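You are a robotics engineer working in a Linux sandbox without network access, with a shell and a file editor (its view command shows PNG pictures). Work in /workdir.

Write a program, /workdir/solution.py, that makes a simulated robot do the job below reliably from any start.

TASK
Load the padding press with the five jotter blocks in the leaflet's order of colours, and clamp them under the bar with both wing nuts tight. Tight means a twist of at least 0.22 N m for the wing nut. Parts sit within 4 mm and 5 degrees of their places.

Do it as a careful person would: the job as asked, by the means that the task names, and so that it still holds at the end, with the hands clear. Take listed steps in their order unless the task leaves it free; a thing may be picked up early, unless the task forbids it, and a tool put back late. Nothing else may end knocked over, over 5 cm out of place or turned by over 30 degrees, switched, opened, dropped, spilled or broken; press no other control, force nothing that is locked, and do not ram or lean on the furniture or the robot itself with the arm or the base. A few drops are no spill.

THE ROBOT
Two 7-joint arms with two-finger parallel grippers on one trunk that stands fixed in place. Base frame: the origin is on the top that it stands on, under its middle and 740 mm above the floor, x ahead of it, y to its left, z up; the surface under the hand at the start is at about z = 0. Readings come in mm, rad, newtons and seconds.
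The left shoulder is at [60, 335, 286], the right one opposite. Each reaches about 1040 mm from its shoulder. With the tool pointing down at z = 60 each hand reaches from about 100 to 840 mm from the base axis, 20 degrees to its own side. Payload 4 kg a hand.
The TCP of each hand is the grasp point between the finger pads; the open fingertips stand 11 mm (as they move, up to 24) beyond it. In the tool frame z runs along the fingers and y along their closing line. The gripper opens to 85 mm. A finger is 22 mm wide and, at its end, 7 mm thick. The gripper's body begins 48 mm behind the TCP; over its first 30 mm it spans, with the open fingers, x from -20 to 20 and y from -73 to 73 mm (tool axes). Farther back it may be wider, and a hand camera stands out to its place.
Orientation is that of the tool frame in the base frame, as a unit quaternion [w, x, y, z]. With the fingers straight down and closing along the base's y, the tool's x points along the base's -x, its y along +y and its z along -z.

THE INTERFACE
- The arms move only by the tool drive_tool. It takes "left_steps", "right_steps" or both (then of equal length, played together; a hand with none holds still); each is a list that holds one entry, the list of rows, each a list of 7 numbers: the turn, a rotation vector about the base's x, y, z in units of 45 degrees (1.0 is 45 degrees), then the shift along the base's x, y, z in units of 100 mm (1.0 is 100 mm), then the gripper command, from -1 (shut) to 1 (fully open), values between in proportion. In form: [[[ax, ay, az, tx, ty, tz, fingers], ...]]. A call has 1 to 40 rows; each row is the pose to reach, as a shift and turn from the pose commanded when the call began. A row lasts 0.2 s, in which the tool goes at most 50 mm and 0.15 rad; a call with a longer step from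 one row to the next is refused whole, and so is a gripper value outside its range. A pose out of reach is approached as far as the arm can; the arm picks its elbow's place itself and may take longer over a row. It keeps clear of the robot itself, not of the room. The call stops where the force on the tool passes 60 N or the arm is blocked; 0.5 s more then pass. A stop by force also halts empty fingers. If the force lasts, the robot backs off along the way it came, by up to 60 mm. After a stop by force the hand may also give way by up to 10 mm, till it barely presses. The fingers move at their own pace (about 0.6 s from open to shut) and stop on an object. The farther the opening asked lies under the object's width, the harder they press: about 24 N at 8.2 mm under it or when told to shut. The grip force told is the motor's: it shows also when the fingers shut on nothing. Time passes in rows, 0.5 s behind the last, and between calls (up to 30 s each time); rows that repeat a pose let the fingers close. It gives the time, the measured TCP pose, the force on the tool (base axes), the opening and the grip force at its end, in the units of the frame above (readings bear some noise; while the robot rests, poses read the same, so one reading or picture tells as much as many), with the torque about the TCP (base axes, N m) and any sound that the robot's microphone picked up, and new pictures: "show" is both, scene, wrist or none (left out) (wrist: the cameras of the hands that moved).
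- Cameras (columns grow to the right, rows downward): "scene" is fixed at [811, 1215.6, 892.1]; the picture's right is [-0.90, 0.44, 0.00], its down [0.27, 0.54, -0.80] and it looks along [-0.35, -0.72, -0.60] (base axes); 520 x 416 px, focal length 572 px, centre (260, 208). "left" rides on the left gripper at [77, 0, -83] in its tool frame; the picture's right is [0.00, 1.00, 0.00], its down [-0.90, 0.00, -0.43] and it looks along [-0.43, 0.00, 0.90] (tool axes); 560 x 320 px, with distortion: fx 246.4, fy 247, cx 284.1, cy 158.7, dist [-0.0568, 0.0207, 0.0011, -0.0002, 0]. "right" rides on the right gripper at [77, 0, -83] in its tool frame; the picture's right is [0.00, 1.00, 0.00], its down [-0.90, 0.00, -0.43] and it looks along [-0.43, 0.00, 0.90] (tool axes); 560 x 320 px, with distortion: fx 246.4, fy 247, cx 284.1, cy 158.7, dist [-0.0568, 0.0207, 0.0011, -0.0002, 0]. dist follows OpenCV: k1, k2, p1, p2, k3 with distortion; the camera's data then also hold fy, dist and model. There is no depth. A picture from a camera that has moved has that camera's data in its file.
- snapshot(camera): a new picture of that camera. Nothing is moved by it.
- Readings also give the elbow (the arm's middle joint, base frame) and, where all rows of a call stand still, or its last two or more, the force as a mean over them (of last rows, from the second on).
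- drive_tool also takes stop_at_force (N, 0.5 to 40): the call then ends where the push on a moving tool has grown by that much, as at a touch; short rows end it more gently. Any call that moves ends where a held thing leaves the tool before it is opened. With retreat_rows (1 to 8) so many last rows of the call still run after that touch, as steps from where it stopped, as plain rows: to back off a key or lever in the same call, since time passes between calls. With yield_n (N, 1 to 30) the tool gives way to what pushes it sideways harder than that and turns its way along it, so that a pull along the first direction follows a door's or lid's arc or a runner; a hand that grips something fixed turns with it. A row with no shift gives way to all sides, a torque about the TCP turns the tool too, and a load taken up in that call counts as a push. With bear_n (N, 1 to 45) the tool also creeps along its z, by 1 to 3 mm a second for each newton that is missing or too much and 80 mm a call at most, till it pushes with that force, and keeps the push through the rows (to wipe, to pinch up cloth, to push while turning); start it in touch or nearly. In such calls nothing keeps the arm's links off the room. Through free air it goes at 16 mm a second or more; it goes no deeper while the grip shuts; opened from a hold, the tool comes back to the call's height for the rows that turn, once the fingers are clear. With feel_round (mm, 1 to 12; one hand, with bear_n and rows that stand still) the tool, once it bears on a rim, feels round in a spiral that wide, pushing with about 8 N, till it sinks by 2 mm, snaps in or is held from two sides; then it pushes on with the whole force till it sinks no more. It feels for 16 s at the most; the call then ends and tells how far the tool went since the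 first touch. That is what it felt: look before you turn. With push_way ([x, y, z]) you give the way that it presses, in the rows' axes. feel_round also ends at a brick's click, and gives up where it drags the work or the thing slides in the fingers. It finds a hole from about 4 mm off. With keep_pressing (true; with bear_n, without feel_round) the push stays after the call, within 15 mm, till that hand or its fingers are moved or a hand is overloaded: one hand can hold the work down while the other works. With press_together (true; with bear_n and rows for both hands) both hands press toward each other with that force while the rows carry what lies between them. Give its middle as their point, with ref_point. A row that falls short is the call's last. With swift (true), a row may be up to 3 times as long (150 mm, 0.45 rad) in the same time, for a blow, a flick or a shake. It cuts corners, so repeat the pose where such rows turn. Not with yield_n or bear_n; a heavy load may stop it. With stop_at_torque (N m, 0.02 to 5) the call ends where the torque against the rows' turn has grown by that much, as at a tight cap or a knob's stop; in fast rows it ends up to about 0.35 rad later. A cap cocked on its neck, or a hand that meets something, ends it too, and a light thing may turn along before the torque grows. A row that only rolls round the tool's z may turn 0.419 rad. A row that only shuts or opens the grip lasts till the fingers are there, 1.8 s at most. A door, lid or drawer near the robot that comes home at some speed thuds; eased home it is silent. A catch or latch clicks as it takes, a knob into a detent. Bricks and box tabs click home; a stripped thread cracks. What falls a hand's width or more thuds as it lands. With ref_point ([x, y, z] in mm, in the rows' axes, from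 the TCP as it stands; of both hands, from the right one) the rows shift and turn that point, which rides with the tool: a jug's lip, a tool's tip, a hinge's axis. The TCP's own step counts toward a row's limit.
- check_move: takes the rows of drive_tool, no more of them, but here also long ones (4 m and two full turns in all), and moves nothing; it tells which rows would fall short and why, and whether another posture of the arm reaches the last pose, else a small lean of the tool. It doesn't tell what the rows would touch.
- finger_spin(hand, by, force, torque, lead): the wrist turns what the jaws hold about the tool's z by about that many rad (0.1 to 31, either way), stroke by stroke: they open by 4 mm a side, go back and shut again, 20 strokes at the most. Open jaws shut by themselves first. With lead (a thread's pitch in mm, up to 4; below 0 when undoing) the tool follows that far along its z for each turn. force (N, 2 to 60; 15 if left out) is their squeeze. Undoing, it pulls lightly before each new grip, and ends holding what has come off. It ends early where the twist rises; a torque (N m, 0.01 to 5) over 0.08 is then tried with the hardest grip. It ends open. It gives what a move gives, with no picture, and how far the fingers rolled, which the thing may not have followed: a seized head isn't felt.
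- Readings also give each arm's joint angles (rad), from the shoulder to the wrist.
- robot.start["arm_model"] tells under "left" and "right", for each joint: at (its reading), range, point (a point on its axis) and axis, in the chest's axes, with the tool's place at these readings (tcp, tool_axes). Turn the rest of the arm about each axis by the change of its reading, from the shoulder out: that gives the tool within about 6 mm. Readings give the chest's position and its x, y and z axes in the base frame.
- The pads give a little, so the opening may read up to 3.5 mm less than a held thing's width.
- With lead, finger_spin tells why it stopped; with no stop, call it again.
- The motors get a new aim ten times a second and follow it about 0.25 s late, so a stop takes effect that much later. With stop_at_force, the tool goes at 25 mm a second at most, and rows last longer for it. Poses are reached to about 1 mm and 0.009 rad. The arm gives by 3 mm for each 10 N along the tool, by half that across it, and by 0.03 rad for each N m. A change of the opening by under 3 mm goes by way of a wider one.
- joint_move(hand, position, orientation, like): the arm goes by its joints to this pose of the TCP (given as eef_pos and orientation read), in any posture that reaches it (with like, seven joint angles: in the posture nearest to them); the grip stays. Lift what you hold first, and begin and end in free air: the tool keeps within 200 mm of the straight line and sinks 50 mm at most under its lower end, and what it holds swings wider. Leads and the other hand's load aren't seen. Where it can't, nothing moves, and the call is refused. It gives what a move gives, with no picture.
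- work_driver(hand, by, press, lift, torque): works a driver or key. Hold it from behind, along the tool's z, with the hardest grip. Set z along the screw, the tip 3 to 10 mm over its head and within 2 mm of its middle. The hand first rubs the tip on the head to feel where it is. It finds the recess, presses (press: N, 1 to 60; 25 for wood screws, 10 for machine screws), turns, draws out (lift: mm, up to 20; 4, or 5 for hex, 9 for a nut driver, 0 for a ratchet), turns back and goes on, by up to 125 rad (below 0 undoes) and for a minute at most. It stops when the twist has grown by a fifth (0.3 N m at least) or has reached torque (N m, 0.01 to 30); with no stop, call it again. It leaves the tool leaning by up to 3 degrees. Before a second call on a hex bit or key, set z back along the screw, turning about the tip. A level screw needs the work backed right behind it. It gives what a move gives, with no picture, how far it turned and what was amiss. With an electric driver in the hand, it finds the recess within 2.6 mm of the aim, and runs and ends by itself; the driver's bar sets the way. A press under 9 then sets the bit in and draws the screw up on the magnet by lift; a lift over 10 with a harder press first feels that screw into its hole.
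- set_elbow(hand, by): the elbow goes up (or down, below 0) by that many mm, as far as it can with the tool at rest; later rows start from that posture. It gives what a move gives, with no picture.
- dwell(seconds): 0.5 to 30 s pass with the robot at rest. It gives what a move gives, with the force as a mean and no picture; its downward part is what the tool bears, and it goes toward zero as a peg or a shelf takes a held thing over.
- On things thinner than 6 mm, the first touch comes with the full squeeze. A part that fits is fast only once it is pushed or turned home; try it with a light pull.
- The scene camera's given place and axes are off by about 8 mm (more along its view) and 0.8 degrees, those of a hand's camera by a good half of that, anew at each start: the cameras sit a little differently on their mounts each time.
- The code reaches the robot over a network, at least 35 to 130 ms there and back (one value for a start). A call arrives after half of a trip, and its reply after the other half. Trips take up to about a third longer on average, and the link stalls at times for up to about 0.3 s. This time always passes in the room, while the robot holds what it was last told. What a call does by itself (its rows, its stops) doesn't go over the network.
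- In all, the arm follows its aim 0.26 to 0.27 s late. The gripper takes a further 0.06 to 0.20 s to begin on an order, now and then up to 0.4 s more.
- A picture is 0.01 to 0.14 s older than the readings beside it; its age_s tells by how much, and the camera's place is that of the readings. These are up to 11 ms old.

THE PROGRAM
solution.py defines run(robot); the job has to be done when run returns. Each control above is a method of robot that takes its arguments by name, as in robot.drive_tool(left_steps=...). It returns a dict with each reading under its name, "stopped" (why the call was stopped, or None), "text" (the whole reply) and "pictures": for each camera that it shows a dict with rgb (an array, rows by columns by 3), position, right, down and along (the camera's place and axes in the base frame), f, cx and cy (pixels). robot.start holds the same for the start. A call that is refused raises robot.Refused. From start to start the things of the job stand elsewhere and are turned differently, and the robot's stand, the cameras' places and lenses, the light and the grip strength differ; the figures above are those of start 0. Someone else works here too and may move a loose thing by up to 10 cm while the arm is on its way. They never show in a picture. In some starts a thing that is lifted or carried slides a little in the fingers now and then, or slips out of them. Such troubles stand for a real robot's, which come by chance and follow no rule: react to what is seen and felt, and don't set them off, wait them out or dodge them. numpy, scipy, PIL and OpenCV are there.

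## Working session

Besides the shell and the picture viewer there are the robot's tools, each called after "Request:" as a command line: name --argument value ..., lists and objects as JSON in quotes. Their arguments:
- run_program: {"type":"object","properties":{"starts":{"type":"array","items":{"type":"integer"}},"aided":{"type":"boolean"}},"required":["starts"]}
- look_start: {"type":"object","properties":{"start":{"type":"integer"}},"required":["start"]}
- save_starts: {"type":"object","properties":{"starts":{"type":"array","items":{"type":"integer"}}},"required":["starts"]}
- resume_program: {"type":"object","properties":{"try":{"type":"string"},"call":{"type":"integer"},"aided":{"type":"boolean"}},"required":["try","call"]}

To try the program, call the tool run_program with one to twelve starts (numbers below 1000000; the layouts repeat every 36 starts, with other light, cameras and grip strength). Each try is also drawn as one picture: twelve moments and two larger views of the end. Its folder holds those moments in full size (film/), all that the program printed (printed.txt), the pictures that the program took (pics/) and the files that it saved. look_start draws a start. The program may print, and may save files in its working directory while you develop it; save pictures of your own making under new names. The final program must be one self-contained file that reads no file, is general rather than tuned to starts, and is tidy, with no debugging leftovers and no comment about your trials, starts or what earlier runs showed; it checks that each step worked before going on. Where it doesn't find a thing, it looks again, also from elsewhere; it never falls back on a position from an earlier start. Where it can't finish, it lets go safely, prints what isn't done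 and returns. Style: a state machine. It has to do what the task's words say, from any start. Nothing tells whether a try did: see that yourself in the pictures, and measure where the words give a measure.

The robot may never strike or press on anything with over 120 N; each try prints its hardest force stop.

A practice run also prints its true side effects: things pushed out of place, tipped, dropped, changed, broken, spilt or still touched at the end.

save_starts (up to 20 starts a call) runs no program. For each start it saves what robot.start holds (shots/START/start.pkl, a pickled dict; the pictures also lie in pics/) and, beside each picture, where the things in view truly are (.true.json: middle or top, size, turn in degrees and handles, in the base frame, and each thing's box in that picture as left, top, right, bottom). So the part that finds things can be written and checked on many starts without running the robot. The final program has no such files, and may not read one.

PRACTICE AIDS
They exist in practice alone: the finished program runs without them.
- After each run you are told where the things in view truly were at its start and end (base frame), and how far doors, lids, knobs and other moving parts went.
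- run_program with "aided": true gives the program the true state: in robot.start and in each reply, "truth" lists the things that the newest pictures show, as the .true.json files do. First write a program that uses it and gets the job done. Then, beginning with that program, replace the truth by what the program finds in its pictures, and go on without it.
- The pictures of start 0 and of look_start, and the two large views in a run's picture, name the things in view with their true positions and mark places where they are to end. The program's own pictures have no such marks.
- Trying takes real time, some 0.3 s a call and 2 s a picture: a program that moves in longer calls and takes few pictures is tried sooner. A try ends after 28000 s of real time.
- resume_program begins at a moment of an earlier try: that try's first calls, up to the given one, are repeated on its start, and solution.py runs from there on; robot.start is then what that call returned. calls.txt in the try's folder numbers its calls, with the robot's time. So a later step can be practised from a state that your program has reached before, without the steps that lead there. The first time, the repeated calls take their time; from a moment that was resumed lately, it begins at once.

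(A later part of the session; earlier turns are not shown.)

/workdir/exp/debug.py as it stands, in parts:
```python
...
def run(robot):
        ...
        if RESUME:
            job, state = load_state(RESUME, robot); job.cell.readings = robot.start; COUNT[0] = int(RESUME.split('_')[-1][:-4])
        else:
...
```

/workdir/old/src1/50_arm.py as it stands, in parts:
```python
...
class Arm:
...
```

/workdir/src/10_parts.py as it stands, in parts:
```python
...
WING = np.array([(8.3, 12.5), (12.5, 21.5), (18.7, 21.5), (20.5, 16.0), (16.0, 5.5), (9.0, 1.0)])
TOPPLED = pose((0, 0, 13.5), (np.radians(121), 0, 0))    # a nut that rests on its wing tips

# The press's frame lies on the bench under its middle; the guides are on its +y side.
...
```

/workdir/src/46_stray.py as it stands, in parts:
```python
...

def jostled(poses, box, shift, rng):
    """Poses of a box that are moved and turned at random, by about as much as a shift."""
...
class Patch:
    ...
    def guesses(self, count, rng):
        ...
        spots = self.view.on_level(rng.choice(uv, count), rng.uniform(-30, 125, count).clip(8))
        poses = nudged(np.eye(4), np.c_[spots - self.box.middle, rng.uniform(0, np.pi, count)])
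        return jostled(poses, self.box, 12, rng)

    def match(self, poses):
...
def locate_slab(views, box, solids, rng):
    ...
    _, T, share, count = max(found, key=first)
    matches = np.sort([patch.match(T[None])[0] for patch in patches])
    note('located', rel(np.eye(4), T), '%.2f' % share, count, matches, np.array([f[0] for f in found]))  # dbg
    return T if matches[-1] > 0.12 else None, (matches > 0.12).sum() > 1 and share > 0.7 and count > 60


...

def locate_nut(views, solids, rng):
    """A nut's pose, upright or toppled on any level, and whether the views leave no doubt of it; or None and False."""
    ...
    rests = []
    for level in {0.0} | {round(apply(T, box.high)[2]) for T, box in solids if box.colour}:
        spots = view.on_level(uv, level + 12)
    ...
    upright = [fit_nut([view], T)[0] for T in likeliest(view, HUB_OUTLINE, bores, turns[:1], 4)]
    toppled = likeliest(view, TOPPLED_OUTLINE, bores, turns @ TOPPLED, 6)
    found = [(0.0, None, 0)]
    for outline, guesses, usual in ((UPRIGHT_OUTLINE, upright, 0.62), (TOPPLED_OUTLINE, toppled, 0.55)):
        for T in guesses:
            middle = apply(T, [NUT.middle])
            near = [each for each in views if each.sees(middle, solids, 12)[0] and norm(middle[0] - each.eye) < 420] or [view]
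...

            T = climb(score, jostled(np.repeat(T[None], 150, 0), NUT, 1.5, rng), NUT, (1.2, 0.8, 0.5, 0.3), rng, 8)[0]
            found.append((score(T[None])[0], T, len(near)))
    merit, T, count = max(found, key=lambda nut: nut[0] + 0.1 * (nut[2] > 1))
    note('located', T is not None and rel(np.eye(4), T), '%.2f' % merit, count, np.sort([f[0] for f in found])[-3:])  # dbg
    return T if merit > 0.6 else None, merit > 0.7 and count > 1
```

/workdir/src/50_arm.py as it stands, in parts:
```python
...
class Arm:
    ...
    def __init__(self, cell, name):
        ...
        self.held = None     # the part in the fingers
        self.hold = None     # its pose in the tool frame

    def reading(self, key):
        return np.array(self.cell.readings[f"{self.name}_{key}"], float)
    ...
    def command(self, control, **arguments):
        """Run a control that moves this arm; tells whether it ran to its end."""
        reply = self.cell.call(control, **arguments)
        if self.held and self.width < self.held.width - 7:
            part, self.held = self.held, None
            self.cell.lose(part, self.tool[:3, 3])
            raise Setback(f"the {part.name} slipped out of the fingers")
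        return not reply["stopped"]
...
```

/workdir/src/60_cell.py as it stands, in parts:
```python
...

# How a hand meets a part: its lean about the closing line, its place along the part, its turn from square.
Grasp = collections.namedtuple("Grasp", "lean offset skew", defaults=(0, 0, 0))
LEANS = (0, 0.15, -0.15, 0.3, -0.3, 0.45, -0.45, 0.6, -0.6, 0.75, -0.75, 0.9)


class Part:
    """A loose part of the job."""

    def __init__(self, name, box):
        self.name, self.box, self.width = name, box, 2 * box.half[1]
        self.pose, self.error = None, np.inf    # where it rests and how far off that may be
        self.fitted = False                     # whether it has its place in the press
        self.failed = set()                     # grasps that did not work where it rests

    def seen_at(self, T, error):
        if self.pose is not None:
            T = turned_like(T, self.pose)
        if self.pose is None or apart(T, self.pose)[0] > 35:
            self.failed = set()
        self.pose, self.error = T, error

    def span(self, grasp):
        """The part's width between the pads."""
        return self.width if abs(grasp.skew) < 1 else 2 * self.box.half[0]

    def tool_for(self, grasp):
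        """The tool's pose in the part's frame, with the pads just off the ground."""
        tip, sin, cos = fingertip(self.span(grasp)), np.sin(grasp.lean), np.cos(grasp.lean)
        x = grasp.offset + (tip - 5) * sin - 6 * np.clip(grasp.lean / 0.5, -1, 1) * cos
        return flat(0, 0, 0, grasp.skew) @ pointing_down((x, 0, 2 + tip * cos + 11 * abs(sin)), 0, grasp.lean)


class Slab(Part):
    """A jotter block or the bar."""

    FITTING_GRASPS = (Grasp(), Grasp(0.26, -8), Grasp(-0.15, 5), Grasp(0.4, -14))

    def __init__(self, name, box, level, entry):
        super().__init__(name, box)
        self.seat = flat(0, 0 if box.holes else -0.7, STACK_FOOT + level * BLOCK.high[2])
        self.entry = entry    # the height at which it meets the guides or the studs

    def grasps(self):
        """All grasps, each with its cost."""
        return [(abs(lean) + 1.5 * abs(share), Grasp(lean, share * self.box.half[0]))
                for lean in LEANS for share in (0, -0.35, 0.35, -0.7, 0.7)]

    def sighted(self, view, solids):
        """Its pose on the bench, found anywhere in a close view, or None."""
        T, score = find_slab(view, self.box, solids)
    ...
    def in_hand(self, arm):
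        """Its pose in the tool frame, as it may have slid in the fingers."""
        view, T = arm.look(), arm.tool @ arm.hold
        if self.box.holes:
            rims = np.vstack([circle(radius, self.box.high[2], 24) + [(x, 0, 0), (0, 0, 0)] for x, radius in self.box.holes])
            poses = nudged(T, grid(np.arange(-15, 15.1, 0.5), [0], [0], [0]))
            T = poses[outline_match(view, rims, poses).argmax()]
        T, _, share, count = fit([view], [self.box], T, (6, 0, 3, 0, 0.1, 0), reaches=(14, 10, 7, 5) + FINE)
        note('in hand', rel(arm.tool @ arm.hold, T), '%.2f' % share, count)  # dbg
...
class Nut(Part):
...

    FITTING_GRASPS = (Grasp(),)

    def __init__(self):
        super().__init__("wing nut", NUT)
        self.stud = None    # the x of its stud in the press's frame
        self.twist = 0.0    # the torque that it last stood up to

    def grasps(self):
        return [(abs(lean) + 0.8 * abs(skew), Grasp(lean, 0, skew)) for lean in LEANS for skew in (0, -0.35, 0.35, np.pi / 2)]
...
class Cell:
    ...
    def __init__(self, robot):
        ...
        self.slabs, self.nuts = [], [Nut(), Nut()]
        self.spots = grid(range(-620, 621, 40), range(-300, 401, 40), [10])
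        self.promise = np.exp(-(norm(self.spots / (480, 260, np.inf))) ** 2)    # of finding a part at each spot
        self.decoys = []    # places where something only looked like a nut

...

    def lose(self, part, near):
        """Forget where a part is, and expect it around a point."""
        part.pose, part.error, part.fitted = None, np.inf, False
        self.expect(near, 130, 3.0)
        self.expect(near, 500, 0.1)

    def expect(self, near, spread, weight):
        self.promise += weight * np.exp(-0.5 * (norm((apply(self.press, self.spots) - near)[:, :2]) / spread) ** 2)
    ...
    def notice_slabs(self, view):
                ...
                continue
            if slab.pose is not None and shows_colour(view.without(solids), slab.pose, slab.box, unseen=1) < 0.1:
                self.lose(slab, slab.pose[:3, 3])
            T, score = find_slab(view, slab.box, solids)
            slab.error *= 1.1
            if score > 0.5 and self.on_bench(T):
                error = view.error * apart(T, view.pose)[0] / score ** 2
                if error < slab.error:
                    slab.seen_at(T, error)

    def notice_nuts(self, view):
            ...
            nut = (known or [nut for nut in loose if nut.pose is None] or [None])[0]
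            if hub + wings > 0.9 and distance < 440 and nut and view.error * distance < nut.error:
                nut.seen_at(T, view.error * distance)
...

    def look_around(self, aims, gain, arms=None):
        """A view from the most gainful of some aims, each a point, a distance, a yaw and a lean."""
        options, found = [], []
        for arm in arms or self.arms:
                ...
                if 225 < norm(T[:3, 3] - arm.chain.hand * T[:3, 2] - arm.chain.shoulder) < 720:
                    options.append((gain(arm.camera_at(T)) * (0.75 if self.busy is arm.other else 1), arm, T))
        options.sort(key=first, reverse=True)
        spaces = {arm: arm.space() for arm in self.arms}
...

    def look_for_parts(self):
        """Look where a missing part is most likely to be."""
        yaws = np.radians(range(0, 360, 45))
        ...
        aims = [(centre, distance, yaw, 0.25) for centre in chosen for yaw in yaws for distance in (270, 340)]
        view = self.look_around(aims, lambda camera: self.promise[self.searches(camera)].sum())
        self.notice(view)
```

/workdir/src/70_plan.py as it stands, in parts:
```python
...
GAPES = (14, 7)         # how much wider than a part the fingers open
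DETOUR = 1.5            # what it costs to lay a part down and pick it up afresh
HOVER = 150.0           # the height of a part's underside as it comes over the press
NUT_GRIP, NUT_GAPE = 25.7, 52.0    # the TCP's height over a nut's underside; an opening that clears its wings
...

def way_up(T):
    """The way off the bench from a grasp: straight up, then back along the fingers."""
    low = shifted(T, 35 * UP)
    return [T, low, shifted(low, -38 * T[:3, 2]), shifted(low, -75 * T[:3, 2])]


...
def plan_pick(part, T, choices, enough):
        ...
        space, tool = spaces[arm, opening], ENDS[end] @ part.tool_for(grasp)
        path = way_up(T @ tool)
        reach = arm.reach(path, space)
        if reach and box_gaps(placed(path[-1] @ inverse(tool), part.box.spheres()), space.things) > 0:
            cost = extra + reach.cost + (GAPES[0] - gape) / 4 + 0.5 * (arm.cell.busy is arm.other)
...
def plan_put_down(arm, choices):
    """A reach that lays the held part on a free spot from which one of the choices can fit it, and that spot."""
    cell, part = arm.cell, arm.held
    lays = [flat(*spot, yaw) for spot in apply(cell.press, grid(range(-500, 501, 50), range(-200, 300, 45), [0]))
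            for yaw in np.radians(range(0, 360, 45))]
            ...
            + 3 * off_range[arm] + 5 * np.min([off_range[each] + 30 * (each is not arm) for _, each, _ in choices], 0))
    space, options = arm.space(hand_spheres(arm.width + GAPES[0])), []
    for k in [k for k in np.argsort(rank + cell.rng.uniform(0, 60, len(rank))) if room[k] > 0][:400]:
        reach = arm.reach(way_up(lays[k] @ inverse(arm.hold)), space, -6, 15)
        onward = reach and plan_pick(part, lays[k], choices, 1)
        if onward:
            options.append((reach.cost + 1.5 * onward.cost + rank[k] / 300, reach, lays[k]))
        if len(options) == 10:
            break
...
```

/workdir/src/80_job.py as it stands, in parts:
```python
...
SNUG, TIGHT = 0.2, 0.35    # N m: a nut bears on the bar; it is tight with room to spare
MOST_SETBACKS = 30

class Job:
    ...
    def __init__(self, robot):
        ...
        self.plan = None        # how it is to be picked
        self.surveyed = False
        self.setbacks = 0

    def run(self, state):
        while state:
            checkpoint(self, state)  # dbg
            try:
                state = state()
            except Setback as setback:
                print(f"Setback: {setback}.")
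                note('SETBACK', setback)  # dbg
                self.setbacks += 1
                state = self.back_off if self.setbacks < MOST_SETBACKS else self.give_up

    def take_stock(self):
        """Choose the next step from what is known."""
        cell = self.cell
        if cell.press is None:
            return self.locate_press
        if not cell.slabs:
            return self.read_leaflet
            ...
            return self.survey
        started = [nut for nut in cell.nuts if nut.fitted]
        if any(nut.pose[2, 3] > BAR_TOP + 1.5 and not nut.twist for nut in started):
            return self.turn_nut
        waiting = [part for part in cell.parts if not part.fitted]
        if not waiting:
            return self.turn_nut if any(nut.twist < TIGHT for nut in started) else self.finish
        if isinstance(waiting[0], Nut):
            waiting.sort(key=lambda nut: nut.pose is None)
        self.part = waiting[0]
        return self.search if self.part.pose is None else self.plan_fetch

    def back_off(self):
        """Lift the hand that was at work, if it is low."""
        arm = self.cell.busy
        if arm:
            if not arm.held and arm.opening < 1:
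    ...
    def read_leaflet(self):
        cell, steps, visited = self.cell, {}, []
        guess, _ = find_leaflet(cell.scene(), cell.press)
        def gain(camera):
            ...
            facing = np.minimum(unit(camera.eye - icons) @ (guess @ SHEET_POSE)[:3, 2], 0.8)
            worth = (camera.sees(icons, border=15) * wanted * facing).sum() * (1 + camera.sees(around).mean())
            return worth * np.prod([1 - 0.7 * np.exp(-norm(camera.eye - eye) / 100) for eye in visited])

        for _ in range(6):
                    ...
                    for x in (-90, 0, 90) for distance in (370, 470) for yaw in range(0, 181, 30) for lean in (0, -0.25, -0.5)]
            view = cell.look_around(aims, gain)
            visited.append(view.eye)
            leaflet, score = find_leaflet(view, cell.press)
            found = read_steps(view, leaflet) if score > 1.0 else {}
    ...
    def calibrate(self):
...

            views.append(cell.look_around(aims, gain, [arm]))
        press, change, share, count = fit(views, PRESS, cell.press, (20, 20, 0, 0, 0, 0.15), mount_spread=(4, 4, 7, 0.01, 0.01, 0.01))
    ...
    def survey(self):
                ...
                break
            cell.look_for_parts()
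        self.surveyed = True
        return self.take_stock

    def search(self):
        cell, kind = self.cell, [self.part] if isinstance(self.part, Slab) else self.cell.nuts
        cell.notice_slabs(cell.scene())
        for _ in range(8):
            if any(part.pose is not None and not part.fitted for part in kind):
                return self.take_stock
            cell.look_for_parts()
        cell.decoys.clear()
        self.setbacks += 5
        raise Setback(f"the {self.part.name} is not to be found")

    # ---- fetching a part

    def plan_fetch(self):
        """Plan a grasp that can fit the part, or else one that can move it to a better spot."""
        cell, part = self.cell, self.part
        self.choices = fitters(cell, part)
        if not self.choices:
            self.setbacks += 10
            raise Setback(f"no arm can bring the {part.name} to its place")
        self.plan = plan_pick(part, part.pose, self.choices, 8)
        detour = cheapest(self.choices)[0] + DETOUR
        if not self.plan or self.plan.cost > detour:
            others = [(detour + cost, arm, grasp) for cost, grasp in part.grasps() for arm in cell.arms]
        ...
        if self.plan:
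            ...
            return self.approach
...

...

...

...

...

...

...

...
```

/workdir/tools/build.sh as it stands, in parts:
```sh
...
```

```bash
cd /workdir; export OMP_NUM_THREADS=1 OPENBLAS_NUM_THREADS=1; cat tools/t_nutrecall.py; nproc; (timeout 500 python3 tools/t_nutrecall.py 017_start0 017_start1 018_start4 018_start6 | tail -30)
```

```text
import sys,re; sys.path.insert(0,'/workdir/tools')
from lib import *
rows=[];fake=[]
for run in sys.argv[1:]:
    log=open(rundir(run)+'/log.txt').read(); first_pick=int(re.search(r'== pick  call (\d+) .*wing nut',log).group(1))
    job,_=state(run,first_pick); true=[n.pose for n in job.cell.nuts if n.pose is not None]
    for k,s in enumerate(shots(run)):
        if s['call']>first_pick or s['picture']['f']>400 or any(h is not None for h in s['holds']) or s['error']>0.01 and s['call']<8: continue
        v=shot(run,k); j,_=state(run,max(v.call-1,0)); c=j.cell
        if not c.slabs: continue
        if s['error']>0.01:
            arm=min(job.cell.arms,key=lambda a:apart(s['tools'][job.cell.arms.index(a)],v.pose)[0]); v.pose=s['tools'][job.cell.arms.index(arm)]@arm.mount; v=View(v.pic,v.pose,.008); v.hide(s['spheres']); c.press=job.cell.press
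        sol=c.clutter(v,c.slabs); t=time.process_time(); F=find_nuts(v,sol); t=time.process_time()-t; w=v.without(sol)
        for T in true:
            d=apart(T,v.pose)[0]
            if d<440 and w.shows(v.project(apply(T,NUT.corners()))).all():
                m=[(h,g) for U,h,g in F if apart(U,T)[0]<8]; rows.append((d,*(m[0] if m else (0,0)),t))
                if not m or sum(m[0])<.9: print(run,k,'d %.0f'%d,np.array(m),'direct',np.array(fit_nut([v],T,(4,4,0))[1:]))
        fake+=[(h+g,h,apart(U,v.pose)[0]) for U,h,g in F if all(apart(U,T)[0]>12 for T in true)]
R=np.array(rows); print(len(R),'recall',(R[:,1]+R[:,2]>.9).mean(),'time',R[:,3].mean()); print(np.array(sorted(fake)[-6:]))
1
018_start4 8 d 333 [] direct [0.55 0.43]
018_start6 10 d 423 [] direct [0.32 0.14]
018_start6 50 d 400 [[0.55 0.21]] direct [0.55 0.2 ]
018_start6 59 d 397 [[0.55 0.25]] direct [0.55 0.25]
018_start6 64 d 397 [[0.5 0.3]] direct [0.5 0.3]
41 recall 0.8780487804878049 time 0.2898076758536587
[[  1.23   0.9  219.89]
 [  1.26   0.82 300.59]
 [  1.26   0.84 290.88]
 [  1.26   0.84 319.84]
 [  1.28   0.87 297.01]
 [  1.4    0.83 307.79]]
```

```bash
cd /workdir; grep -n -A16 "== seat_slab  call 17" runs/018_start9/log.txt | cut -c1-210; grep -B8 -A3 "#200 " runs/018_start6/log.txt | cut -c1-200; cat tools/closest.py
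```

```text
279:== seat_slab  call 171  t 418 orange block
280-  #172 420.8 joint l [380.4  42.3 184.9] F [-0.2  0.6 -0.6] M [0.02 0.04 0.03] w 54.9 off 0.03  
281-  #173 423.3 joint l [ 224.3 -198.9  240.8] F [ 0.6  0.6 -1.1] M [-0.02  0.01  0.02] w 54.9 off 0.05  
282-  #174 424.6 joint l [ 224.  -198.5  170.2] F [ 0.  -0.4 -0.5] M [ 0.02 -0.03  0.04] w 54.9 off 0.02  
283-  #175 picture 46
284-in hand [0.5 0.0 -7.2 | -0.0 -0.8 0.0] 1.00 71
285-  #176 426.0 drive l [ 223.7 -199.1  128.6] F [-0.3  0.  -0.8] M [0.   0.01 0.  ] w 54.9   
286-  #177 picture 47
287-in hand [0.0 0.0 -0.1 | 0.0 -0.1 -0.0] 1.00 71
288-  #178 427.0 drive l [ 224.5 -198.4  124.6] F [ 0.1 -0.3 -1.7] M [-0.01 -0.03 -0.04] w 54.9   
289-  #179 427.7 drive l [ 224.4 -198.3  124.4] F [-0.3  0.3 -0.8] M [ 0.   -0.01 -0.03] w 54.9   
290-  #180 428.5 drive l [ 223.9 -199.2  125. ] F [-0.3 -0.3 -0.9] M [-0.02  0.03  0.02] w 54.9   
291-  #181 432.1 drive l [ 226.4 -199.2  106. ] F [0.9 0.7 3.9] M [ 0.09 -0.05 -0.02] w 18.3  stopped in row 14 (left hand): the force on the tool changed by as much as was asked 
292-SETBACK the orange block slipped out of the fingers
293-== back_off  call 181  t 432 orange block
294-  #182 433.7 drive l [ 226.4 -199.   106.1] F [ 0.1 -0.6  0.6] M [ 0.02  0.01 -0.01] w 52.0   
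295-  #183 436.3 drive l [ 225.  -198.9  213.3] F [0.2 0.3 0. ] M [-0.02  0.04  0.02] w 52.0   
  #194 410.9 drive r [ 357.6 -219.8   56. ] F [ 0.9  0.4 -1. ] M [0.01 0.   0.02] w 69.2   
  #195 picture 52
refined [-0.0 0.1 0.0 | 0.0 0.0 0.0] 0.97 85
  #196 411.9 drive r [ 359.  -220.4   43.1] F [0.3 0.2 0.3] M [ 0.03 -0.03  0.  ] w 69.2   
  #197 413.9 drive r [ 360.2 -219.4   23. ] F [-0.5 -0.2 -0.3] M [ 0.01 -0.02 -0.03] w 69.2   
  #198 415.4 drive r [ 360.2 -219.4   23.1] F [ 1.3 -0.2  0. ] M [ 0.02  0.03 -0.01] w 55.1   
  #199 417.4 drive r [ 360.7 -220.6  132.6] F [ 0.9  0.1 -0.5] M [ 0.02  0.01 -0.05] w 55.1   
== seat_slab  call 199  t 417 pink block
  #200 420.2 joint r [283.6  -4.2 181.8] F [-0.4 -0.6 -0.8] M [-0.01  0.    0.01] w 44.0 off 0.02  heard: thud
SETBACK the pink block slipped out of the fingers
== back_off  call 200  t 420 pink block
  #201 421.4 drive r [283.6  -4.2 181.7] F [-0.8 -0.2 -0.5] M [ 0.    0.04 -0.01] w 56.1   
import sys; sys.path.insert(0,'/workdir/tools')
from lib import *
def closest(run,P,after,n=4,size=110,px=260,before=1e9):
    P=np.array(P,float); out=[]
    for k,s in enumerate(shots(run)):
        if not after<=s['call']<before or s['picture']['f']>400: continue
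        c=Camera(s['picture'],s['pose']); u=c.project(P[None])[0]; d=norm(c.eye-P)
        if 45<u[0]<515 and 45<u[1]<230 and (P-c.eye)@c.pose[:3,2]>0: out.append((d,k,u))
    ims=[]; ks=[]
    for d,k,u in sorted(out,key=first)[:n]:
        v=shot(run,k); r=int(246*size/d); im=cv2.getRectSubPix(v.pic['rgb'],(2*r,2*r),(float(u[0]),float(u[1]))); ims.append(cv2.resize(im,(px,px),interpolation=cv2.INTER_CUBIC)); ks.append(k)
    return ims,ks
if __name__=='__main__':
    a,ka=closest('018_start5',(294,202,74),114); b,kb=closest('018_start9',(205,-203,74),182); print(ka,kb); save('a',tile(a+b,4))
```

```bash
cd /workdir; cp -r src src_018; python3 - <<'EOF'
import re
def sub(path, old, new, count=1):
    s = open(path).read()
    assert s.count(old) >= 1, (path, old)
    open(path, 'w').write(s.replace(old, new, count))

# ---- parts
sub('src/10_parts.py', '''TOPPLED = pose((0, 0, 13.5), (np.radians(121), 0, 0))    # a nut that rests on its wing tips
''', '''TOPPLED = np.radians(121)    # the roll of a nut that has fallen over on its wing tips
''')

# ---- stray
sub('src/46_stray.py', '''    toppled = likeliest(view, TOPPLED_OUTLINE, bores, turns @ TOPPLED, 6)
    found = [(0.0, None, 0)]''', '''    toppled = likeliest(view, TOPPLED_OUTLINE, bores, turns @ pose((0, 0, 13.5), (TOPPLED, 0, 0)), 6)
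    found = [(0.0, None, False)]''')
sub('src/46_stray.py', '''            found.append((score(T[None])[0], T, len(near)))
    merit, T, count = max(found, key=lambda nut: nut[0] + 0.1 * (nut[2] > 1))
    note('located', T is not None and rel(np.eye(4), T), '%.2f' % merit, count, np.sort([f[0] for f in found])[-3:])  # dbg
    return T if merit > 0.6 else None, merit > 0.7 and count > 1''', '''            found.append((score(T[None])[0], T, far_apart(near)))
    merit, T, ranged = max(found, key=lambda nut: nut[0] + 0.1 * nut[2])
    note('located', T is not None and rel(np.eye(4), T), '%.2f' % merit, ranged, np.sort([f[0] for f in found])[-3:])  # dbg
    return T if merit > 0.72 else None, merit > 0.85 and ranged''')
sub('src/46_stray.py', '''    matches = np.sort([patch.match(T[None])[0] for patch in patches])
    note('located', rel(np.eye(4), T), '%.2f' % share, count, matches, np.array([f[0] for f in found]))  # dbg
    return T if matches[-1] > 0.12 else None, (matches > 0.12).sum() > 1 and share > 0.7 and count > 60
''', '''    showing = [patch.view for patch in patches if patch.match(T[None])[0] > 0.12]
    note('located', rel(np.eye(4), T), '%.2f' % share, count, np.array([patch.match(T[None])[0] for patch in patches]), np.array([f[0] for f in found]))  # dbg
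    return T if showing else None, far_apart(showing) and share > 0.7 and count > 60
''')
sub('src/46_stray.py', '''def jostled(poses''', '''def far_apart(views):
    """Whether some views are far enough apart to tell how far off a thing is."""
    return any(norm(a.eye - b.eye) > 90 for a, b in itertools.combinations(views, 2))


def jostled(poses''')
sub('src/46_stray.py', '''        poses = nudged(np.eye(4), np.c_[spots - self.box.middle, rng.uniform(0, np.pi, count)])
''', '''        poses = nudged(np.eye(4), np.c_[spots - self.box.middle, rng.uniform(0, np.pi, count)])
        poses[::5] = poses[::5] @ pose(turn=(np.pi / 2, 0, 0))
''')

# ---- arm
sub('src/50_arm.py', '''        self.hold = None     # its pose in the tool frame
''', '''        self.hold = None     # its pose in the tool frame
        self.span = None     # its width between the pads
''')
sub('src/50_arm.py', '''        reply = self.cell.call(control, **arguments)
        if self.held and self.width < self.held.width - 7:
            part, self.held = self.held, None
            self.cell.lose(part, self.tool[:3, 3])
''', '''        before = self.tool
        reply = self.cell.call(control, **arguments)
        if self.held and self.width < self.span - 7:
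            part, self.held = self.held, None
            part.lose(0.3 * before + 0.7 * self.tool)
''')

# ---- cell
s = open('src/60_cell.py').read()
a, b = s.index('# How a hand meets a part'), s.index('    def sighted(self, view, solids):\n        """Its pose on the bench')
s = s[:a] + '''# How a hand meets a part: its lean about the closing line, its place along the part, its turn from
# square, the lift of its pads, and how far the part lies rolled about its length.
Grasp = collections.namedtuple("Grasp", "lean offset skew rise roll", defaults=(0, 0, 0, 0, 0))
LEANS = (0, 0.15, -0.15, 0.3, -0.3, 0.45, -0.45, 0.6, -0.6, 0.75, -0.75, 0.9)
DETOUR = 1.5    # what it costs to lay a part down and pick it up afresh


class Part:
    """A loose part of the job."""

    FALLEN = RIGHTING = None    # its roll when it has fallen over, and one from which it falls back
    PLAY = None                 # how far off its tilt may be seen

    def __init__(self, name, box, profile, handle):
        self.name, self.box, self.width = name, box, 2 * box.half[1]
        self.profile, self.handle = profile, handle    # its corners as seen from an end; where it is gripped
        self.pose, self.error = None, np.inf           # where it rests and how far off that may be
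        self.last = None                               # where it was last known to be
        self.astray = False                            # whether it may lie otherwise than flat on the bench
        self.fitted = False                            # whether it has its place in the press
        self.failed = set()                            # grasps that did not work where it rests

    def seen_at(self, T, error):
        if self.pose is not None:
            T = turned_like(T, self.pose)
        if self.last is None or norm(T[:3, 3] - self.last) > 35:
            self.failed = set()
        self.pose, self.last, self.error = T, T[:3, 3], error

    def lose(self, T):
        """Forget how the part lies; it is somewhere near a pose."""
        self.pose, self.last, self.error, self.astray, self.fitted = None, T[:3, 3], np.inf, True, False

    def found_at(self, T):
        """Take a pose in any attitude, squared to the level if it is nearly so."""
        roll = min((0, self.FALLEN, -self.FALLEN), key=lambda roll: tilt_of(T @ inverse(self.lying(roll))))
        ground = T @ inverse(self.lying(roll))
        x, y, z = ground[:3, 3]
        level = tilt_of(ground) < self.PLAY
        self.astray = not (level and z < 5 and roll == 0)
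        self.seen_at(flat(x, y, z * (z >= 5), yaw_of(ground)) @ self.lying(roll) if level else T, 3.0)

    def lying(self, roll):
        """Its pose when it is rolled about its length and touches the ground, its handle over the origin."""
        T = pose(turn=(roll, 0, 0))
        return shifted(T, (0, -apply(T, self.handle)[1], -apply(T, self.profile)[:, 2].min()))

    def span(self, grasp):
        """Its width between the pads."""
        return 2 * self.box.half[0 if abs(grasp.skew) > 1 else 2 if grasp.roll else 1]

    def tool_for(self, grasp):
        """The tool's pose in the part's frame, with the pads just off the ground."""
        tip, sin, cos = fingertip(self.span(grasp)), np.sin(grasp.lean), np.cos(grasp.lean)
        x = grasp.offset + (tip - 5) * sin - 6 * np.clip(grasp.lean / 0.5, -1, 1) * cos
        z = grasp.rise + 2 + tip * cos + 11 * abs(sin)
        return inverse(self.lying(grasp.roll)) @ flat(0, 0, 0, grasp.skew) @ pointing_down((x, 0, z), 0, grasp.lean)


class Slab(Part):
    """A jotter block or the bar."""

    FITTING_GRASPS = (Grasp(), Grasp(0.26, -8), Grasp(-0.15, 5), Grasp(0.4, -14))
    FALLEN, RIGHTING, PLAY = np.pi / 2, 0.9, 0.07
    locate = staticmethod(locate_slab)

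    def __init__(self, name, box, level, entry):
        super().__init__(name, box, box.corners(), box.middle)
        self.seat = flat(0, 0 if box.holes else -0.7, STACK_FOOT + level * BLOCK.high[2])
        self.entry = entry    # the height at which it meets the guides or the studs

    def grasps(self, T):
        """All grasps of it at T, each with its cost."""
        ways = [(0, 0, 3), (0, 0, 7)] if self.astray else [(0, 0, 0)]
        if abs(T[2, 1]) > 0.55:
            ways += [(skew, self.FALLEN, self.width - 22) for skew in (0, np.pi)]
        return [(abs(lean) + 1.5 * abs(share) + rise / 10, Grasp(lean, share * self.box.half[0], skew, rise, roll))
                for lean in LEANS for share in (0, -0.35, 0.35, -0.7, 0.7) for skew, roll, rise in ways]

''' + s[b:]
open('src/60_cell.py', 'w').write(s)
sub('src/60_cell.py', '''        return 2 * self.box.half[0 if abs(grasp.skew) > 1 else 2 if grasp.roll else 1]''',
 '''        return 2 * self.box.half[0 if abs(np.sin(grasp.skew)) > 0.9 else 2 if grasp.roll else 1]''')
sub('src/60_cell.py', '''    FITTING_GRASPS = (Grasp(),)

    def __init__(self):
        super().__init__("wing nut", NUT)
''', '''    FITTING_GRASPS = (Grasp(),)
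    FALLEN, RIGHTING, PLAY = TOPPLED, 0.35, 0.3
    locate = staticmethod(locate_nut)

    def __init__(self):
        profile = [(0, side * y, z) for side in (-1, 1) for y, z in ((9, 0), (9, HUB_TOP), (1.75, 22))]
        super().__init__("wing nut", NUT, profile, (0, 0, WING[3, 1]))
''')
sub('src/60_cell.py', '''    def grasps(self):
        return [(abs(lean) + 0.8 * abs(skew), Grasp(lean, 0, skew)) for lean in LEANS for skew in (0, -0.35, 0.35, np.pi / 2)]
''', '''    def grasps(self, T):
        """All grasps of it at T; a toppled one is best taken by its wing tips from low down, to be stood up."""
        if tilt_of(T) < 1:
            return [(abs(lean) + 0.8 * abs(skew), Grasp(lean, 0, skew, 1.0 * self.astray))
                    for lean in LEANS for skew in (0, -0.35, 0.35, np.pi / 2)]
        righting = [(0, Grasp(lean, 0, -np.sign(lean) * np.pi / 2, -1, TOPPLED)) for lean in (1.1, -0.7, 1.2, -0.6)]
        return righting + [(2 * DETOUR + abs(lean), Grasp(lean, 0, skew, -0.5, TOPPLED))
                           for lean in LEANS for skew in (-np.pi / 2, np.pi / 2)]
''')
sub('src/60_cell.py', '''        view, T = arm.look(), arm.tool @ arm.hold
        view.hidden[:] = 0
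        found, hub, wings = fit_nut([view], T, (4, 0, 0), 0)
        note('in hand', rel(T, found), '%.2f %.2f' % (hub, wings))  # dbg
        return arm.hold
''', '''        """Its pose in the tool frame; the fingers hide it, and touch tells its height."""
        return arm.hold
''')
sub('src/60_cell.py', '''        self.spots = grid(range(-620, 621, 40), range(-300, 401, 40), [10])
''', '''        self.spots = grid(range(-620, 621, 40), range(-300, 401, 40), [10])
        self.spots[PLATE.distance(self.spots) < 1, 2] = GUIDE_TOP + 10
''')
sub('src/60_cell.py', '''    def lose(self, part, near):
        """Forget where a part is, and expect it around a point."""
        part.pose, part.error, part.fitted = None, np.inf, False
        self.expect(near, 130, 3.0)
        self.expect(near, 500, 0.1)

''', '')
sub('src/60_cell.py', '''            if slab.pose is not None and shows_colour(view.without(solids), slab.pose, slab.box, unseen=1) < 0.1:
                self.lose(slab, slab.pose[:3, 3])
            T, score = find_slab(view, slab.box, solids)
            slab.error *= 1.1
            if score > 0.5 and self.on_bench(T):
                error = view.error * apart(T, view.pose)[0] / score ** 2
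                if error < slab.error:
                    slab.seen_at(T, error)
''', '''            if slab.pose is not None and not slab.astray:
                if shows_colour(view.without(solids), slab.pose, slab.box, unseen=1) < 0.1:
                    slab.pose, slab.error = None, np.inf
            T, score = find_slab(view, slab.box, solids)
            slab.error *= 1.1
            if score > 0.5 and self.on_bench(T):
                error = view.error * apart(T, view.pose)[0] / score ** 2
                if slab.astray:
                    self.expect(T[:3, 3], 40, 6.0)
                elif error < slab.error:
                    slab.seen_at(T, error)
''')
sub('src/60_cell.py', '''            if hub + wings > 0.9 and distance < 440 and nut and view.error * distance < nut.error:''',
 '''            if hub + wings > 0.9 and distance < 440 and nut and not nut.astray and view.error * distance < nut.error:''')
sub('src/60_cell.py', '''    def look_around(self, aims, gain, arms=None):
        """A view from the most gainful of some aims, each a point, a distance, a yaw and a lean."""
''', '''    def look_around(self, aims, gain, earlier=(), arms=None):
        """A view from the most gainful of some aims (point, distance, yaw, lean), away from earlier views."""
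''')
sub('src/60_cell.py', '''                    options.append((gain(arm.camera_at(T)) * (0.75 if self.busy is arm.other else 1), arm, T))
''', '''                    camera = arm.camera_at(T)
                    novelty = np.prod([1 - 0.8 * np.exp(-norm(camera.eye - view.eye) / 110) for view in earlier])
                    options.append((gain(camera) * novelty * (0.75 if self.busy is arm.other else 1), arm, T))
''')
sub('src/60_cell.py', '''    def look_for_parts(self):
        """Look where a missing part is most likely to be."""''', '''    def look_at(self, part, T, earlier=()):
        """A close view of a part at T."""
        aims = [(apply(T, part.box.middle), distance, yaw, lean) for distance in (220, 290)
                for lean in (-0.2, 0, 0.3) for yaw in np.radians(range(0, 360, 30))]
        outline = apply(T, part.box.grown(15).corners())
        outline[:, 2] = np.maximum(outline[:, 2], apply(T, part.box.middle)[2])

        def gain(camera):
            return camera.sees(outline, self.things(part)).mean() / norm(camera.eye - T[:3, 3]) * self.rng.uniform(0.9, 1)

        return self.look_around(aims, gain, earlier)

    def look_for_parts(self, earlier=()):
        """A view of where a missing part is most likely to be."""''')
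sub('src/60_cell.py', '''        view = self.look_around(aims, lambda camera: self.promise[self.searches(camera)].sum())
        self.notice(view)
''', '''        return self.look_around(aims, lambda camera: self.promise[self.searches(camera)].sum(), earlier)
''')

# ---- plan
sub('src/70_plan.py', '''DETOUR = 1.5            # what it costs to lay a part down and pick it up afresh
''', '')
sub('src/70_plan.py', '''def way_up(T):
    """The way off the bench from a grasp: straight up, then back along the fingers."""
    low = shifted(T, 35 * UP)
    return [T, low, shifted(low, -38 * T[:3, 2]), shifted(low, -75 * T[:3, 2])]
''', '''def way_up(T, plumb=False):
    """The way off from a grasp: up along the pads, then back along the fingers or plumb to above the press."""
    low = shifted(T, 35 * unit(UP - T[2, 1] * T[:3, 1]))
    back = max(HOVER + 30 - low[2, 3], 40) * UP if plumb else -75 * T[:3, 2]
    return [T, low, shifted(low, back / 2), shifted(low, back)]
''')
sub('src/70_plan.py', '''        path = way_up(T @ tool)
        reach = arm.reach(path, space)
''', '''        path = way_up(T @ tool, part.astray)
        reach = path[0][2, 2] < -0.3 and arm.reach(path, space)
''')
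sub('src/70_plan.py', '''    """A reach that lays the held part on a free spot from which one of the choices can fit it, and that spot."""
    cell, part = arm.cell, arm.held
''', '''    """A reach that lays the held part, as upright as it can, on a free spot from which it can be taken on."""
    cell, part = arm.cell, arm.held
    hand = hand_spheres(arm.width + GAPES[0])
    roll = max((0, part.RIGHTING, -part.RIGHTING, part.FALLEN, -part.FALLEN),
               key=lambda roll: min(box_gaps(placed(part.lying(roll) @ inverse(arm.hold), hand), [(np.eye(4), LEVEL)]), -3))
    rest = part.lying(roll if abs(roll) == part.FALLEN else 0)
    if abs(roll) == part.FALLEN:
        choices = [(cost, each, grasp) for cost, grasp in part.grasps(rest) for each in cell.arms]
''')
sub('src/70_plan.py', '''    space, options = arm.space(hand_spheres(arm.width + GAPES[0])), []''', '''    space, options = arm.space(hand), []''')
sub('src/70_plan.py', '''        reach = arm.reach(way_up(lays[k] @ inverse(arm.hold)), space, -6, 15)
        onward = reach and plan_pick(part, lays[k], choices, 1)
        if onward:
            options.append((reach.cost + 1.5 * onward.cost + rank[k] / 300, reach, lays[k]))
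''', '''        spot = lays[k] @ part.lying(roll)
        reach = arm.reach(way_up(spot @ inverse(arm.hold)), space, -6, 15)
        onward = reach and plan_pick(part, lays[k] @ rest, choices, 1)
        if onward:
            options.append((reach.cost + 1.5 * onward.cost + rank[k] / 300, reach, spot))
''')
EOF
grep -n "lose(" src/*.py
```

```text
src/50_arm.py:89:            part.lose(0.3 * before + 0.7 * self.tool)
src/60_cell.py:34:    def lose(self, T):
src/80_job.py:203:            cell.lose(part, expected[:3, 3])
src/80_job.py:301:            cell.lose(slab, slab.pose[:3, 3])
src/80_job.py:384:            self.cell.lose(nut, nut.pose[:3, 3])
```

```bash
cd /workdir; python3 - <<'EOF'
def sub(path, old, new, count=1):
    s = open(path).read()
    assert s.count(old) >= 1, (path, old)
    open(path, 'w').write(s.replace(old, new, count))
J = 'src/80_job.py'
sub(J, 'MOST_SETBACKS = 30', 'MOST_SETBACKS, MOST_STEPS = 40, 600')
sub(J, '''        self.surveyed = False
        self.setbacks = 0

    def run(self, state):
        while state:
            checkpoint(self, state)  # dbg
            try:
                state = state()
            except Setback as setback:
                print(f"Setback: {setback}.")
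                note('SETBACK', setback)  # dbg
                self.setbacks += 1
                state = self.back_off if self.setbacks < MOST_SETBACKS else self.give_up
''', '''        self.surveyed = False
        self.shaken = False     # whether something may have struck the stack
        self.setbacks = 0

    def run(self, state):
        for _ in range(MOST_STEPS):
            checkpoint(self, state)  # dbg
            try:
                state = state()
            except Setback as setback:
                print(f"Setback: {setback}.")
                note('SETBACK', setback)  # dbg
                self.setbacks += 1
                state = self.back_off
            if state is None:
                return
            if self.setbacks >= MOST_SETBACKS:
                break
        self.give_up()
''')
sub(J, '''        started = [nut for nut in cell.nuts if nut.fitted]
        if any(nut.pose[2, 3] > BAR_TOP + 1.5 and not nut.twist for nut in started):
            return self.turn_nut
        waiting = [part for part in cell.parts if not part.fitted]
        if not waiting:
            return self.turn_nut if any(nut.twist < TIGHT for nut in started) else self.finish
        if isinstance(waiting[0], Nut):
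            waiting.sort(key=lambda nut: nut.pose is None)
        self.part = waiting[0]
        return self.search if self.part.pose is None else self.plan_fetch
''', '''        waiting = [part for part in cell.parts if not part.fitted]
        started = [nut for nut in cell.nuts if nut.fitted]
        if not any(part.astray for part in waiting):
            if self.shaken:
                return self.check_stack
            if any(nut.pose[2, 3] > BAR_TOP + 1.5 and not nut.twist for nut in started):
                return self.turn_nut
        if not waiting:
            return self.turn_nut if any(nut.twist < TIGHT for nut in started) else self.finish
        self.part = min(waiting, key=lambda part: (not part.astray, isinstance(part, Nut) and 1 + (part.pose is None)))
        return self.search if self.part.pose is None else self.plan_fetch
''')
sub(J, '''            worth = (camera.sees(icons, border=15) * wanted * facing).sum() * (1 + camera.sees(around).mean())
            return worth * np.prod([1 - 0.7 * np.exp(-norm(camera.eye - eye) / 100) for eye in visited])
''', '''            return (camera.sees(icons, border=15) * wanted * facing).sum() * (1 + camera.sees(around).mean())
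''')
sub(J, '''            view = cell.look_around(aims, gain)
            visited.append(view.eye)
''', '''            view = cell.look_around(aims, gain, views)
            views.append(view)
''')
sub(J, "cell, steps, visited = self.cell, {}, []", "cell, steps, views = self.cell, {}, []")
sub(J, "views.append(cell.look_around(aims, gain, [arm]))", "views.append(cell.look_around(aims, gain, arms=[arm]))")
sub(J, '''            cell.look_for_parts()
        self.surveyed''', '''            cell.notice(cell.look_for_parts())
        self.surveyed''')
s = open(J).read()
a, b = s.index('    def search(self):'), s.index('    # ---- fetching a part')
s = s[:a] + '''    def search(self):
        """Look for a missing part from ever new sides, till two views agree on how it lies."""
        cell, part = self.cell, self.part
        self.shaken |= isinstance(part, Slab)
        if part.last is not None:
            cell.promise *= 0.3
            cell.expect(part.last, 110, 3.0)
            cell.expect(part.last, 500, 0.1)
        cell.notice_slabs(cell.scene())
        views, guess = [], None
        for attempt in range(12):
            if part.pose is not None:
                return self.take_stock
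            follow = guess is not None and attempt % 4
            view = cell.look_at(part, guess, views) if follow else cell.look_for_parts(views)
            part.astray &= attempt < 8
            cell.notice(view)
            if isinstance(part, Nut):
                cell.notice_on_stud(view, part)
            views = views[-2:] + [view.without(cell.easel())]
            guess, sure = part.locate(views, part.box, cell.things(part), cell.rng)
            if sure and not part.fitted:
                part.found_at(guess)
                note('found', rel(np.eye(4), part.pose), part.astray)  # dbg
        cell.decoys.clear()
        self.setbacks += 7
        raise Setback(f"the {part.name} is not to be found")

''' + s[b:]
open(J, 'w').write(s)
sub(J, '''        self.plan = plan_pick(part, part.pose, self.choices, 8)
        detour = cheapest(self.choices)[0] + DETOUR
        if not self.plan or self.plan.cost > detour:
            others = [(detour + cost, arm, grasp) for cost, grasp in part.grasps() for arm in cell.arms]
''', '''        self.plan = None if part.astray else plan_pick(part, part.pose, self.choices, 8)
        detour = cheapest(self.choices)[0] + DETOUR
        if not self.plan or self.plan.cost > detour:
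            others = [(detour + cost, arm, grasp) for cost, grasp in part.grasps(part.pose) for arm in cell.arms]
''')
s = open(J).read()
a, b = s.index("        aims = [(part.pose[:3, 3], distance, yaw, lean) for distance in (220, 300)"), s.index('        raise Setback(f"no grasp reaches')
s = s[:a] + '''        part.lose(part.pose)
        part.failed = set()
        self.setbacks += 3
''' + s[b:]
open(J, 'w').write(s)
sub(J, '''        part.failed.remove(arm)
        view = arm.look()
''', '''        part.failed.remove(arm)
        if part.astray:
            return self.pick
        view = arm.look()
''')
sub(J, "            cell.lose(part, expected[:3, 3])\n", "            part.lose(expected)\n")
sub(J, '''        arm = plan.reach.arm
        part.failed.add(plan.key)
        arm.move(way_up(part.pose @ plan.tool)[1], 120)
        view = arm.look()
        T = part.refined(view, part.pose, cell.things(part))
        if T is None:
            raise Setback(f"the {part.name} does not lie as it did a moment ago")
        path = way_up(T @ plan.tool)
        arm.move(shifted(path[0], 22 * UP), 100, 1.5)
        arm.lower((shifted(path[0], 4 * UP), 25), (path[0], 10), force=5)
''', '''        arm, T, astray = plan.reach.arm, part.pose, part.astray
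        part.failed.add(plan.key)
        part.lose(T)
        arm.move(way_up(T @ plan.tool)[1], 120)
        T = T if astray else part.refined(arm.look(), T, cell.things())
        if T is None:
            raise Setback(f"the {part.name} does not lie as it did a moment ago")
        path = way_up(T @ plan.tool, astray)
        up = unit(path[1][:3, 3] - path[0][:3, 3])
        arm.move(shifted(path[0], (22 + 8 * astray) * up), 100, 1.5)
        arm.lower((shifted(path[0], 4 * up), 25), (path[0], 10), force=5)
''')
sub(J, '''        hold[1, 3] = 0
        arm.held, arm.hold, part.pose, part.error, part.failed = part, hold, None, np.inf, set()
''', '''        hold[1, 3] -= apply(hold, part.handle)[1]
        arm.held, arm.hold, arm.span = part, hold, arm.width
        part.astray, part.failed = False, set()
''')
sub(J, '''        arm.let_go(arm.width + GAPES[0])
        part.seen_at(spot, 5.0)
''', '''        arm.let_go(arm.width + GAPES[0])
        part.seen_at(spot, 5.0)
        if tilt_of(spot) > 0.1:
            part.lose(spot)
''')
s = open(J).read()
a, b = s.index('    def check_slab(self):'), s.index('    # ---- clamping')
s = s[:a] + '''    def check_slab(self):
        self.see_seated(self.part, self.plan.reach.arm.look())
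        return self.take_stock

    def check_stack(self):
        """See that the uppermost slab in the press has stayed in its place."""
        for slab in [slab for slab in self.cell.slabs if slab.fitted][-1:]:
            self.see_seated(slab, self.cell.look_at(slab, slab.pose))
        self.shaken = False
        return self.take_stock

    def see_seated(self, slab, view):
        T, _, share, count = fit([view], [slab.box], slab.pose, (3, 3, 1, 0.02, 0.02, 0.05), self.cell.things(slab), (5,) + FINE)
        distance, angle = apart(T, slab.pose)
        note('RESULT', slab.name, rel(self.cell.press, T), '%.1f %.2f' % (distance, share), count, '%.2f' % shows_colour(view, T, slab.box))  # dbg
        if share < 0.5 or distance > 3.5 or angle > 0.07 or shows_colour(view, T, slab.box) < 0.5:
            slab.lose(slab.pose)
            raise Setback(f"the {slab.name} does not sit right")
        slab.fitted = True

''' + s[b:]
open(J, 'w').write(s)
sub(J, "            self.cell.lose(nut, nut.pose[:3, 3])\n", "            nut.lose(nut.pose)\n")
sub(J, '''        arm.hold = turned_like(nut.in_hand(arm), inverse(nut.tool_for(Grasp())))
''', '''        arm.hold = turned_like(arm.hold, inverse(nut.tool_for(Grasp())))
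''')
sub(J, '''            arm.move(at(STUD_TOP + 3, aside), 50, 0.4)
            arm.lower((at(THREAD_TOP - 4, aside), 3))
''', '''            arm.move(at(STUD_TOP + 11, aside), 50, 0.4)
            arm.lower((at(STUD_TOP + 3, aside), 5), (at(THREAD_TOP - 4, aside), 3))
''')
sub('src/46_stray.py', "def locate_nut(views, solids, rng):", "def locate_nut(views, box, solids, rng):")
sub('src/46_stray.py', "for T, box in solids if box.colour}", "for T, solid in solids if solid.colour}")
sub('src/46_stray.py', "{round(apply(T, box.high)[2])", "{round(apply(T, solid.high)[2])")
sub('src/46_stray.py', "middle = apply(T, [NUT.middle])", "middle = apply(T, [box.middle])")
sub('src/46_stray.py', "NUT, 1.5, rng), NUT, (1.2", "box, 1.5, rng), box, (1.2")
sub('src/60_cell.py', '''    def look_around(self''', '''    def notice_on_stud(self, view, nut):
        """Take a missing nut as set on, if a view shows it on a stud."""
        height = THREAD_TOP if nut.stud is None else min(nut.last[2], THREAD_TOP)
        for stud in self.free_studs() if all(slab.fitted for slab in self.slabs) else ():
            place = apply(self.press, (stud, 0, height))
            T, hub, wings = fit_nut([view], flat(*place), (3, 3, 0))
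            if hub + wings > 0.95:
                nut.pose, nut.stud, nut.fitted, nut.astray, nut.twist = flat(*place, yaw_of(T)), stud, True, False, 0.0

    def look_around(self''')
EOF
sed -i 's/locate_nut(V,solids,rng)/locate_nut(V,NUT,solids,rng)/' tools/t_stray.py; tools/build.sh exp/debug.py; sed -n '/def pick/,/def put_down/p' src/80_job.py
```

```text
2173 solution.py
    def pick(self):
        cell, part, plan = self.cell, self.part, self.plan
        arm, T, astray = plan.reach.arm, part.pose, part.astray
        part.failed.add(plan.key)
        part.lose(T)
        arm.move(way_up(T @ plan.tool)[1], 120)
        T = T if astray else part.refined(arm.look(), T, cell.things())
        if T is None:
            raise Setback(f"the {part.name} does not lie as it did a moment ago")
        path = way_up(T @ plan.tool, astray)
        up = unit(path[1][:3, 3] - path[0][:3, 3])
        arm.move(shifted(path[0], (22 + 8 * astray) * up), 100, 1.5)
        arm.lower((shifted(path[0], 4 * up), 25), (path[0], 10), force=5)
        if apart(arm.tool, path[0])[0] > 3:
            raise Setback(f"the fingers do not get down beside the {part.name}")
        hold = inverse(arm.tool) @ T
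        arm.grip(0)
        if abs(arm.width - part.span(plan.key[1])) > 3.5:
            arm.grip(plan.opening)
            raise Setback(f"the fingers did not close on the {part.name}")
        hold[1, 3] -= apply(hold, part.handle)[1]
        arm.held, arm.hold, arm.span = part, hold, arm.width
        part.astray, part.failed = False, set()
        if not arm.drive((path[1], 60), (path[-1], 120)):
            raise Setback(f"the {part.name} does not come up freely")
        if all(choice[1:] != plan.key[:2] for choice in self.choices):
            return self.put_down
        return self.seat_slab if isinstance(part, Slab) else self.start_nut

    def put_down(self):
```

```bash
cd /workdir; python3 - <<'EOF'
def sub(path, old, new, count=1):
    s = open(path).read()
    assert s.count(old) >= 1, (path, old)
    open(path, 'w').write(s.replace(old, new, count))
J = 'src/80_job.py'
sub(J, '''        views, guess = [], None
        for attempt in range(12):
            if part.pose is not None:
                return self.take_stock
            follow = guess is not None and attempt % 4
            view = cell.look_at(part, guess, views) if follow else cell.look_for_parts(views)
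            part.astray &= attempt < 8
            cell.notice(view)
            if isinstance(part, Nut):
                cell.notice_on_stud(view, part)
            views = views[-2:] + [view.without(cell.easel())]
            guess, sure = part.locate(views, part.box, cell.things(part), cell.rng)
''', '''        views, guess = [], None
        while part.pose is None:
            if len(views) == 12:
                cell.decoys.clear()
                self.setbacks += 7
                raise Setback(f"the {part.name} is not to be found")
            follow = guess is not None and len(views) % 4
            view = cell.look_at(part, guess, views[-3:]) if follow else cell.look_for_parts(views[-3:])
            part.astray &= len(views) < 8    # from then on, one view of it lying flat will do
            cell.notice(view)
            if isinstance(part, Nut):
                cell.notice_on_stud(view, part)
            views.append(view.without(cell.easel()))
            guess, sure = part.locate(views[-3:], part.box, cell.things(part), cell.rng)
''')
sub(J, '''        cell.decoys.clear()
        self.setbacks += 7
        raise Setback(f"the {part.name} is not to be found")

    # ---- fetching''', '''        return self.take_stock

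    # ---- fetching''')
D = 'exp/debug.py'
sub(D, "def run(robot):", '''def upgrade(job):
    if hasattr(job, 'shaken'): return
    job.shaken = False; c = job.cell; c.spots[PLATE.distance(c.spots) < 1, 2] = GUIDE_TOP + 10
    for p in c.parts:
        n = Nut() if isinstance(p, Nut) else Slab(p.name, p.box, 0, 0)
        p.profile, p.handle = n.profile, n.handle; p.astray = False; p.failed = set(); p.last = None if p.pose is None else p.pose[:3, 3]
    for a in c.arms: a.span = a.held.width if a.held else None
    if job.part and job.part.pose is None and not any(a.held for a in c.arms): job.part.lose(c.busy.tool)
STOP = None
_stock = Job.take_stock
def take_stock(self):
    if STOP is not None and len(self.cell.fitted()) >= STOP: return None
    return _stock(self)
Job.take_stock = take_stock
def run(robot):''')
sub(D, "COUNT[0] = int(RESUME.split('_')[-1][:-4])", "COUNT[0] = int(RESUME.split('_')[-1][:-4]); upgrade(job)")
EOF
cat > tools/res.sh <<'EOF'
#!/bin/bash
# usage: res.sh run call [python lines] [extra file]
cd /workdir; (cat src/*.py exp/debug.py $4; echo; echo "RESUME='/workdir/runs/$1/state_$2.pkl'"; echo "$3") > solution.py; python3 -m py_compile solution.py; ls runs/$1/state_$2.pkl
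EOF
chmod +x tools/res.sh; tools/res.sh 018_start5 114 "STOP=4"; grep "^==" runs/018_start5/log.txt | sed -n '22,34p'; grep "^== back_off  call 261" runs/018_start21/log.txt
```

```text
runs/018_start5/state_114.pkl
== check_slab  call 81  t 184 green block
== take_stock  call 82  t 184 green block
== plan_fetch  call 82  t 184 yellow block
== approach  call 82  t 184 yellow block
== pick  call 85  t 192 yellow block
== seat_slab  call 91  t 202 yellow block
== check_slab  call 102  t 220 yellow block
== take_stock  call 103  t 220 yellow block
== plan_fetch  call 103  t 220 orange block
== approach  call 103  t 220 orange block
== pick  call 107  t 228 orange block
== seat_slab  call 113  t 237 orange block
== back_off  call 114  t 241 orange block
== back_off  call 261  t 545 wing nut
```

Request:
resume_program --try "018_start5" --call 114

```text
start 5: the program ran to its end; ended at 336 s after 46 calls; force stops 0; side effects: none; picture: runs/019_start5/film.png
truly, at the start (base frame, mm): jotter block middle [461.0, 383.0, 8.0], turned -151.0 degrees; jotter block middle [153.0, -103.0, 8.0], turned 121.0 degrees; jotter block middle [369.0, 48.0, 8.0], turned 85.0 degrees; jotter block middle [662.0, 255.0, 8.0], turned 35.0 degrees; jotter block middle [442.0, 532.0, 8.0], turned -104.0 degrees; pressing bar middle [157.0, 262.0, 9.0], turned -124.0 degrees; wing nut middle [131.0, 71.0, 11.0], turned 29.0 degrees; wing nut middle [16.0, 109.0, 11.0], turned 41.0 degrees; leaflet middle [518.0, -42.0, 133.0], turned -135.0 degrees
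truly, at the end (base frame, mm): jotter block middle [299.0, 195.0, 26.0], turned -135.0 degrees; jotter block middle [300.0, 195.0, 42.0], turned 44.0 degrees; jotter block middle [299.0, 195.0, 58.0], turned 45.0 degrees; jotter block middle [300.0, 195.0, 74.0], turned -135.0 degrees; jotter block middle [442.0, 532.0, 8.0], turned -104.0 degrees; pressing bar middle [157.0, 262.0, 9.0], turned -124.0 degrees; wing nut middle [131.0, 71.0, 11.0], turned 29.0 degrees; wing nut middle [16.0, 109.0, 11.0], turned 41.0 degrees; leaflet middle [518.0, -42.0, 133.0], turned -135.0 degrees; glue bottle middle [237.0, -477.0, 88.0], turned -135.0 degrees
cpu 12 calls 160
```

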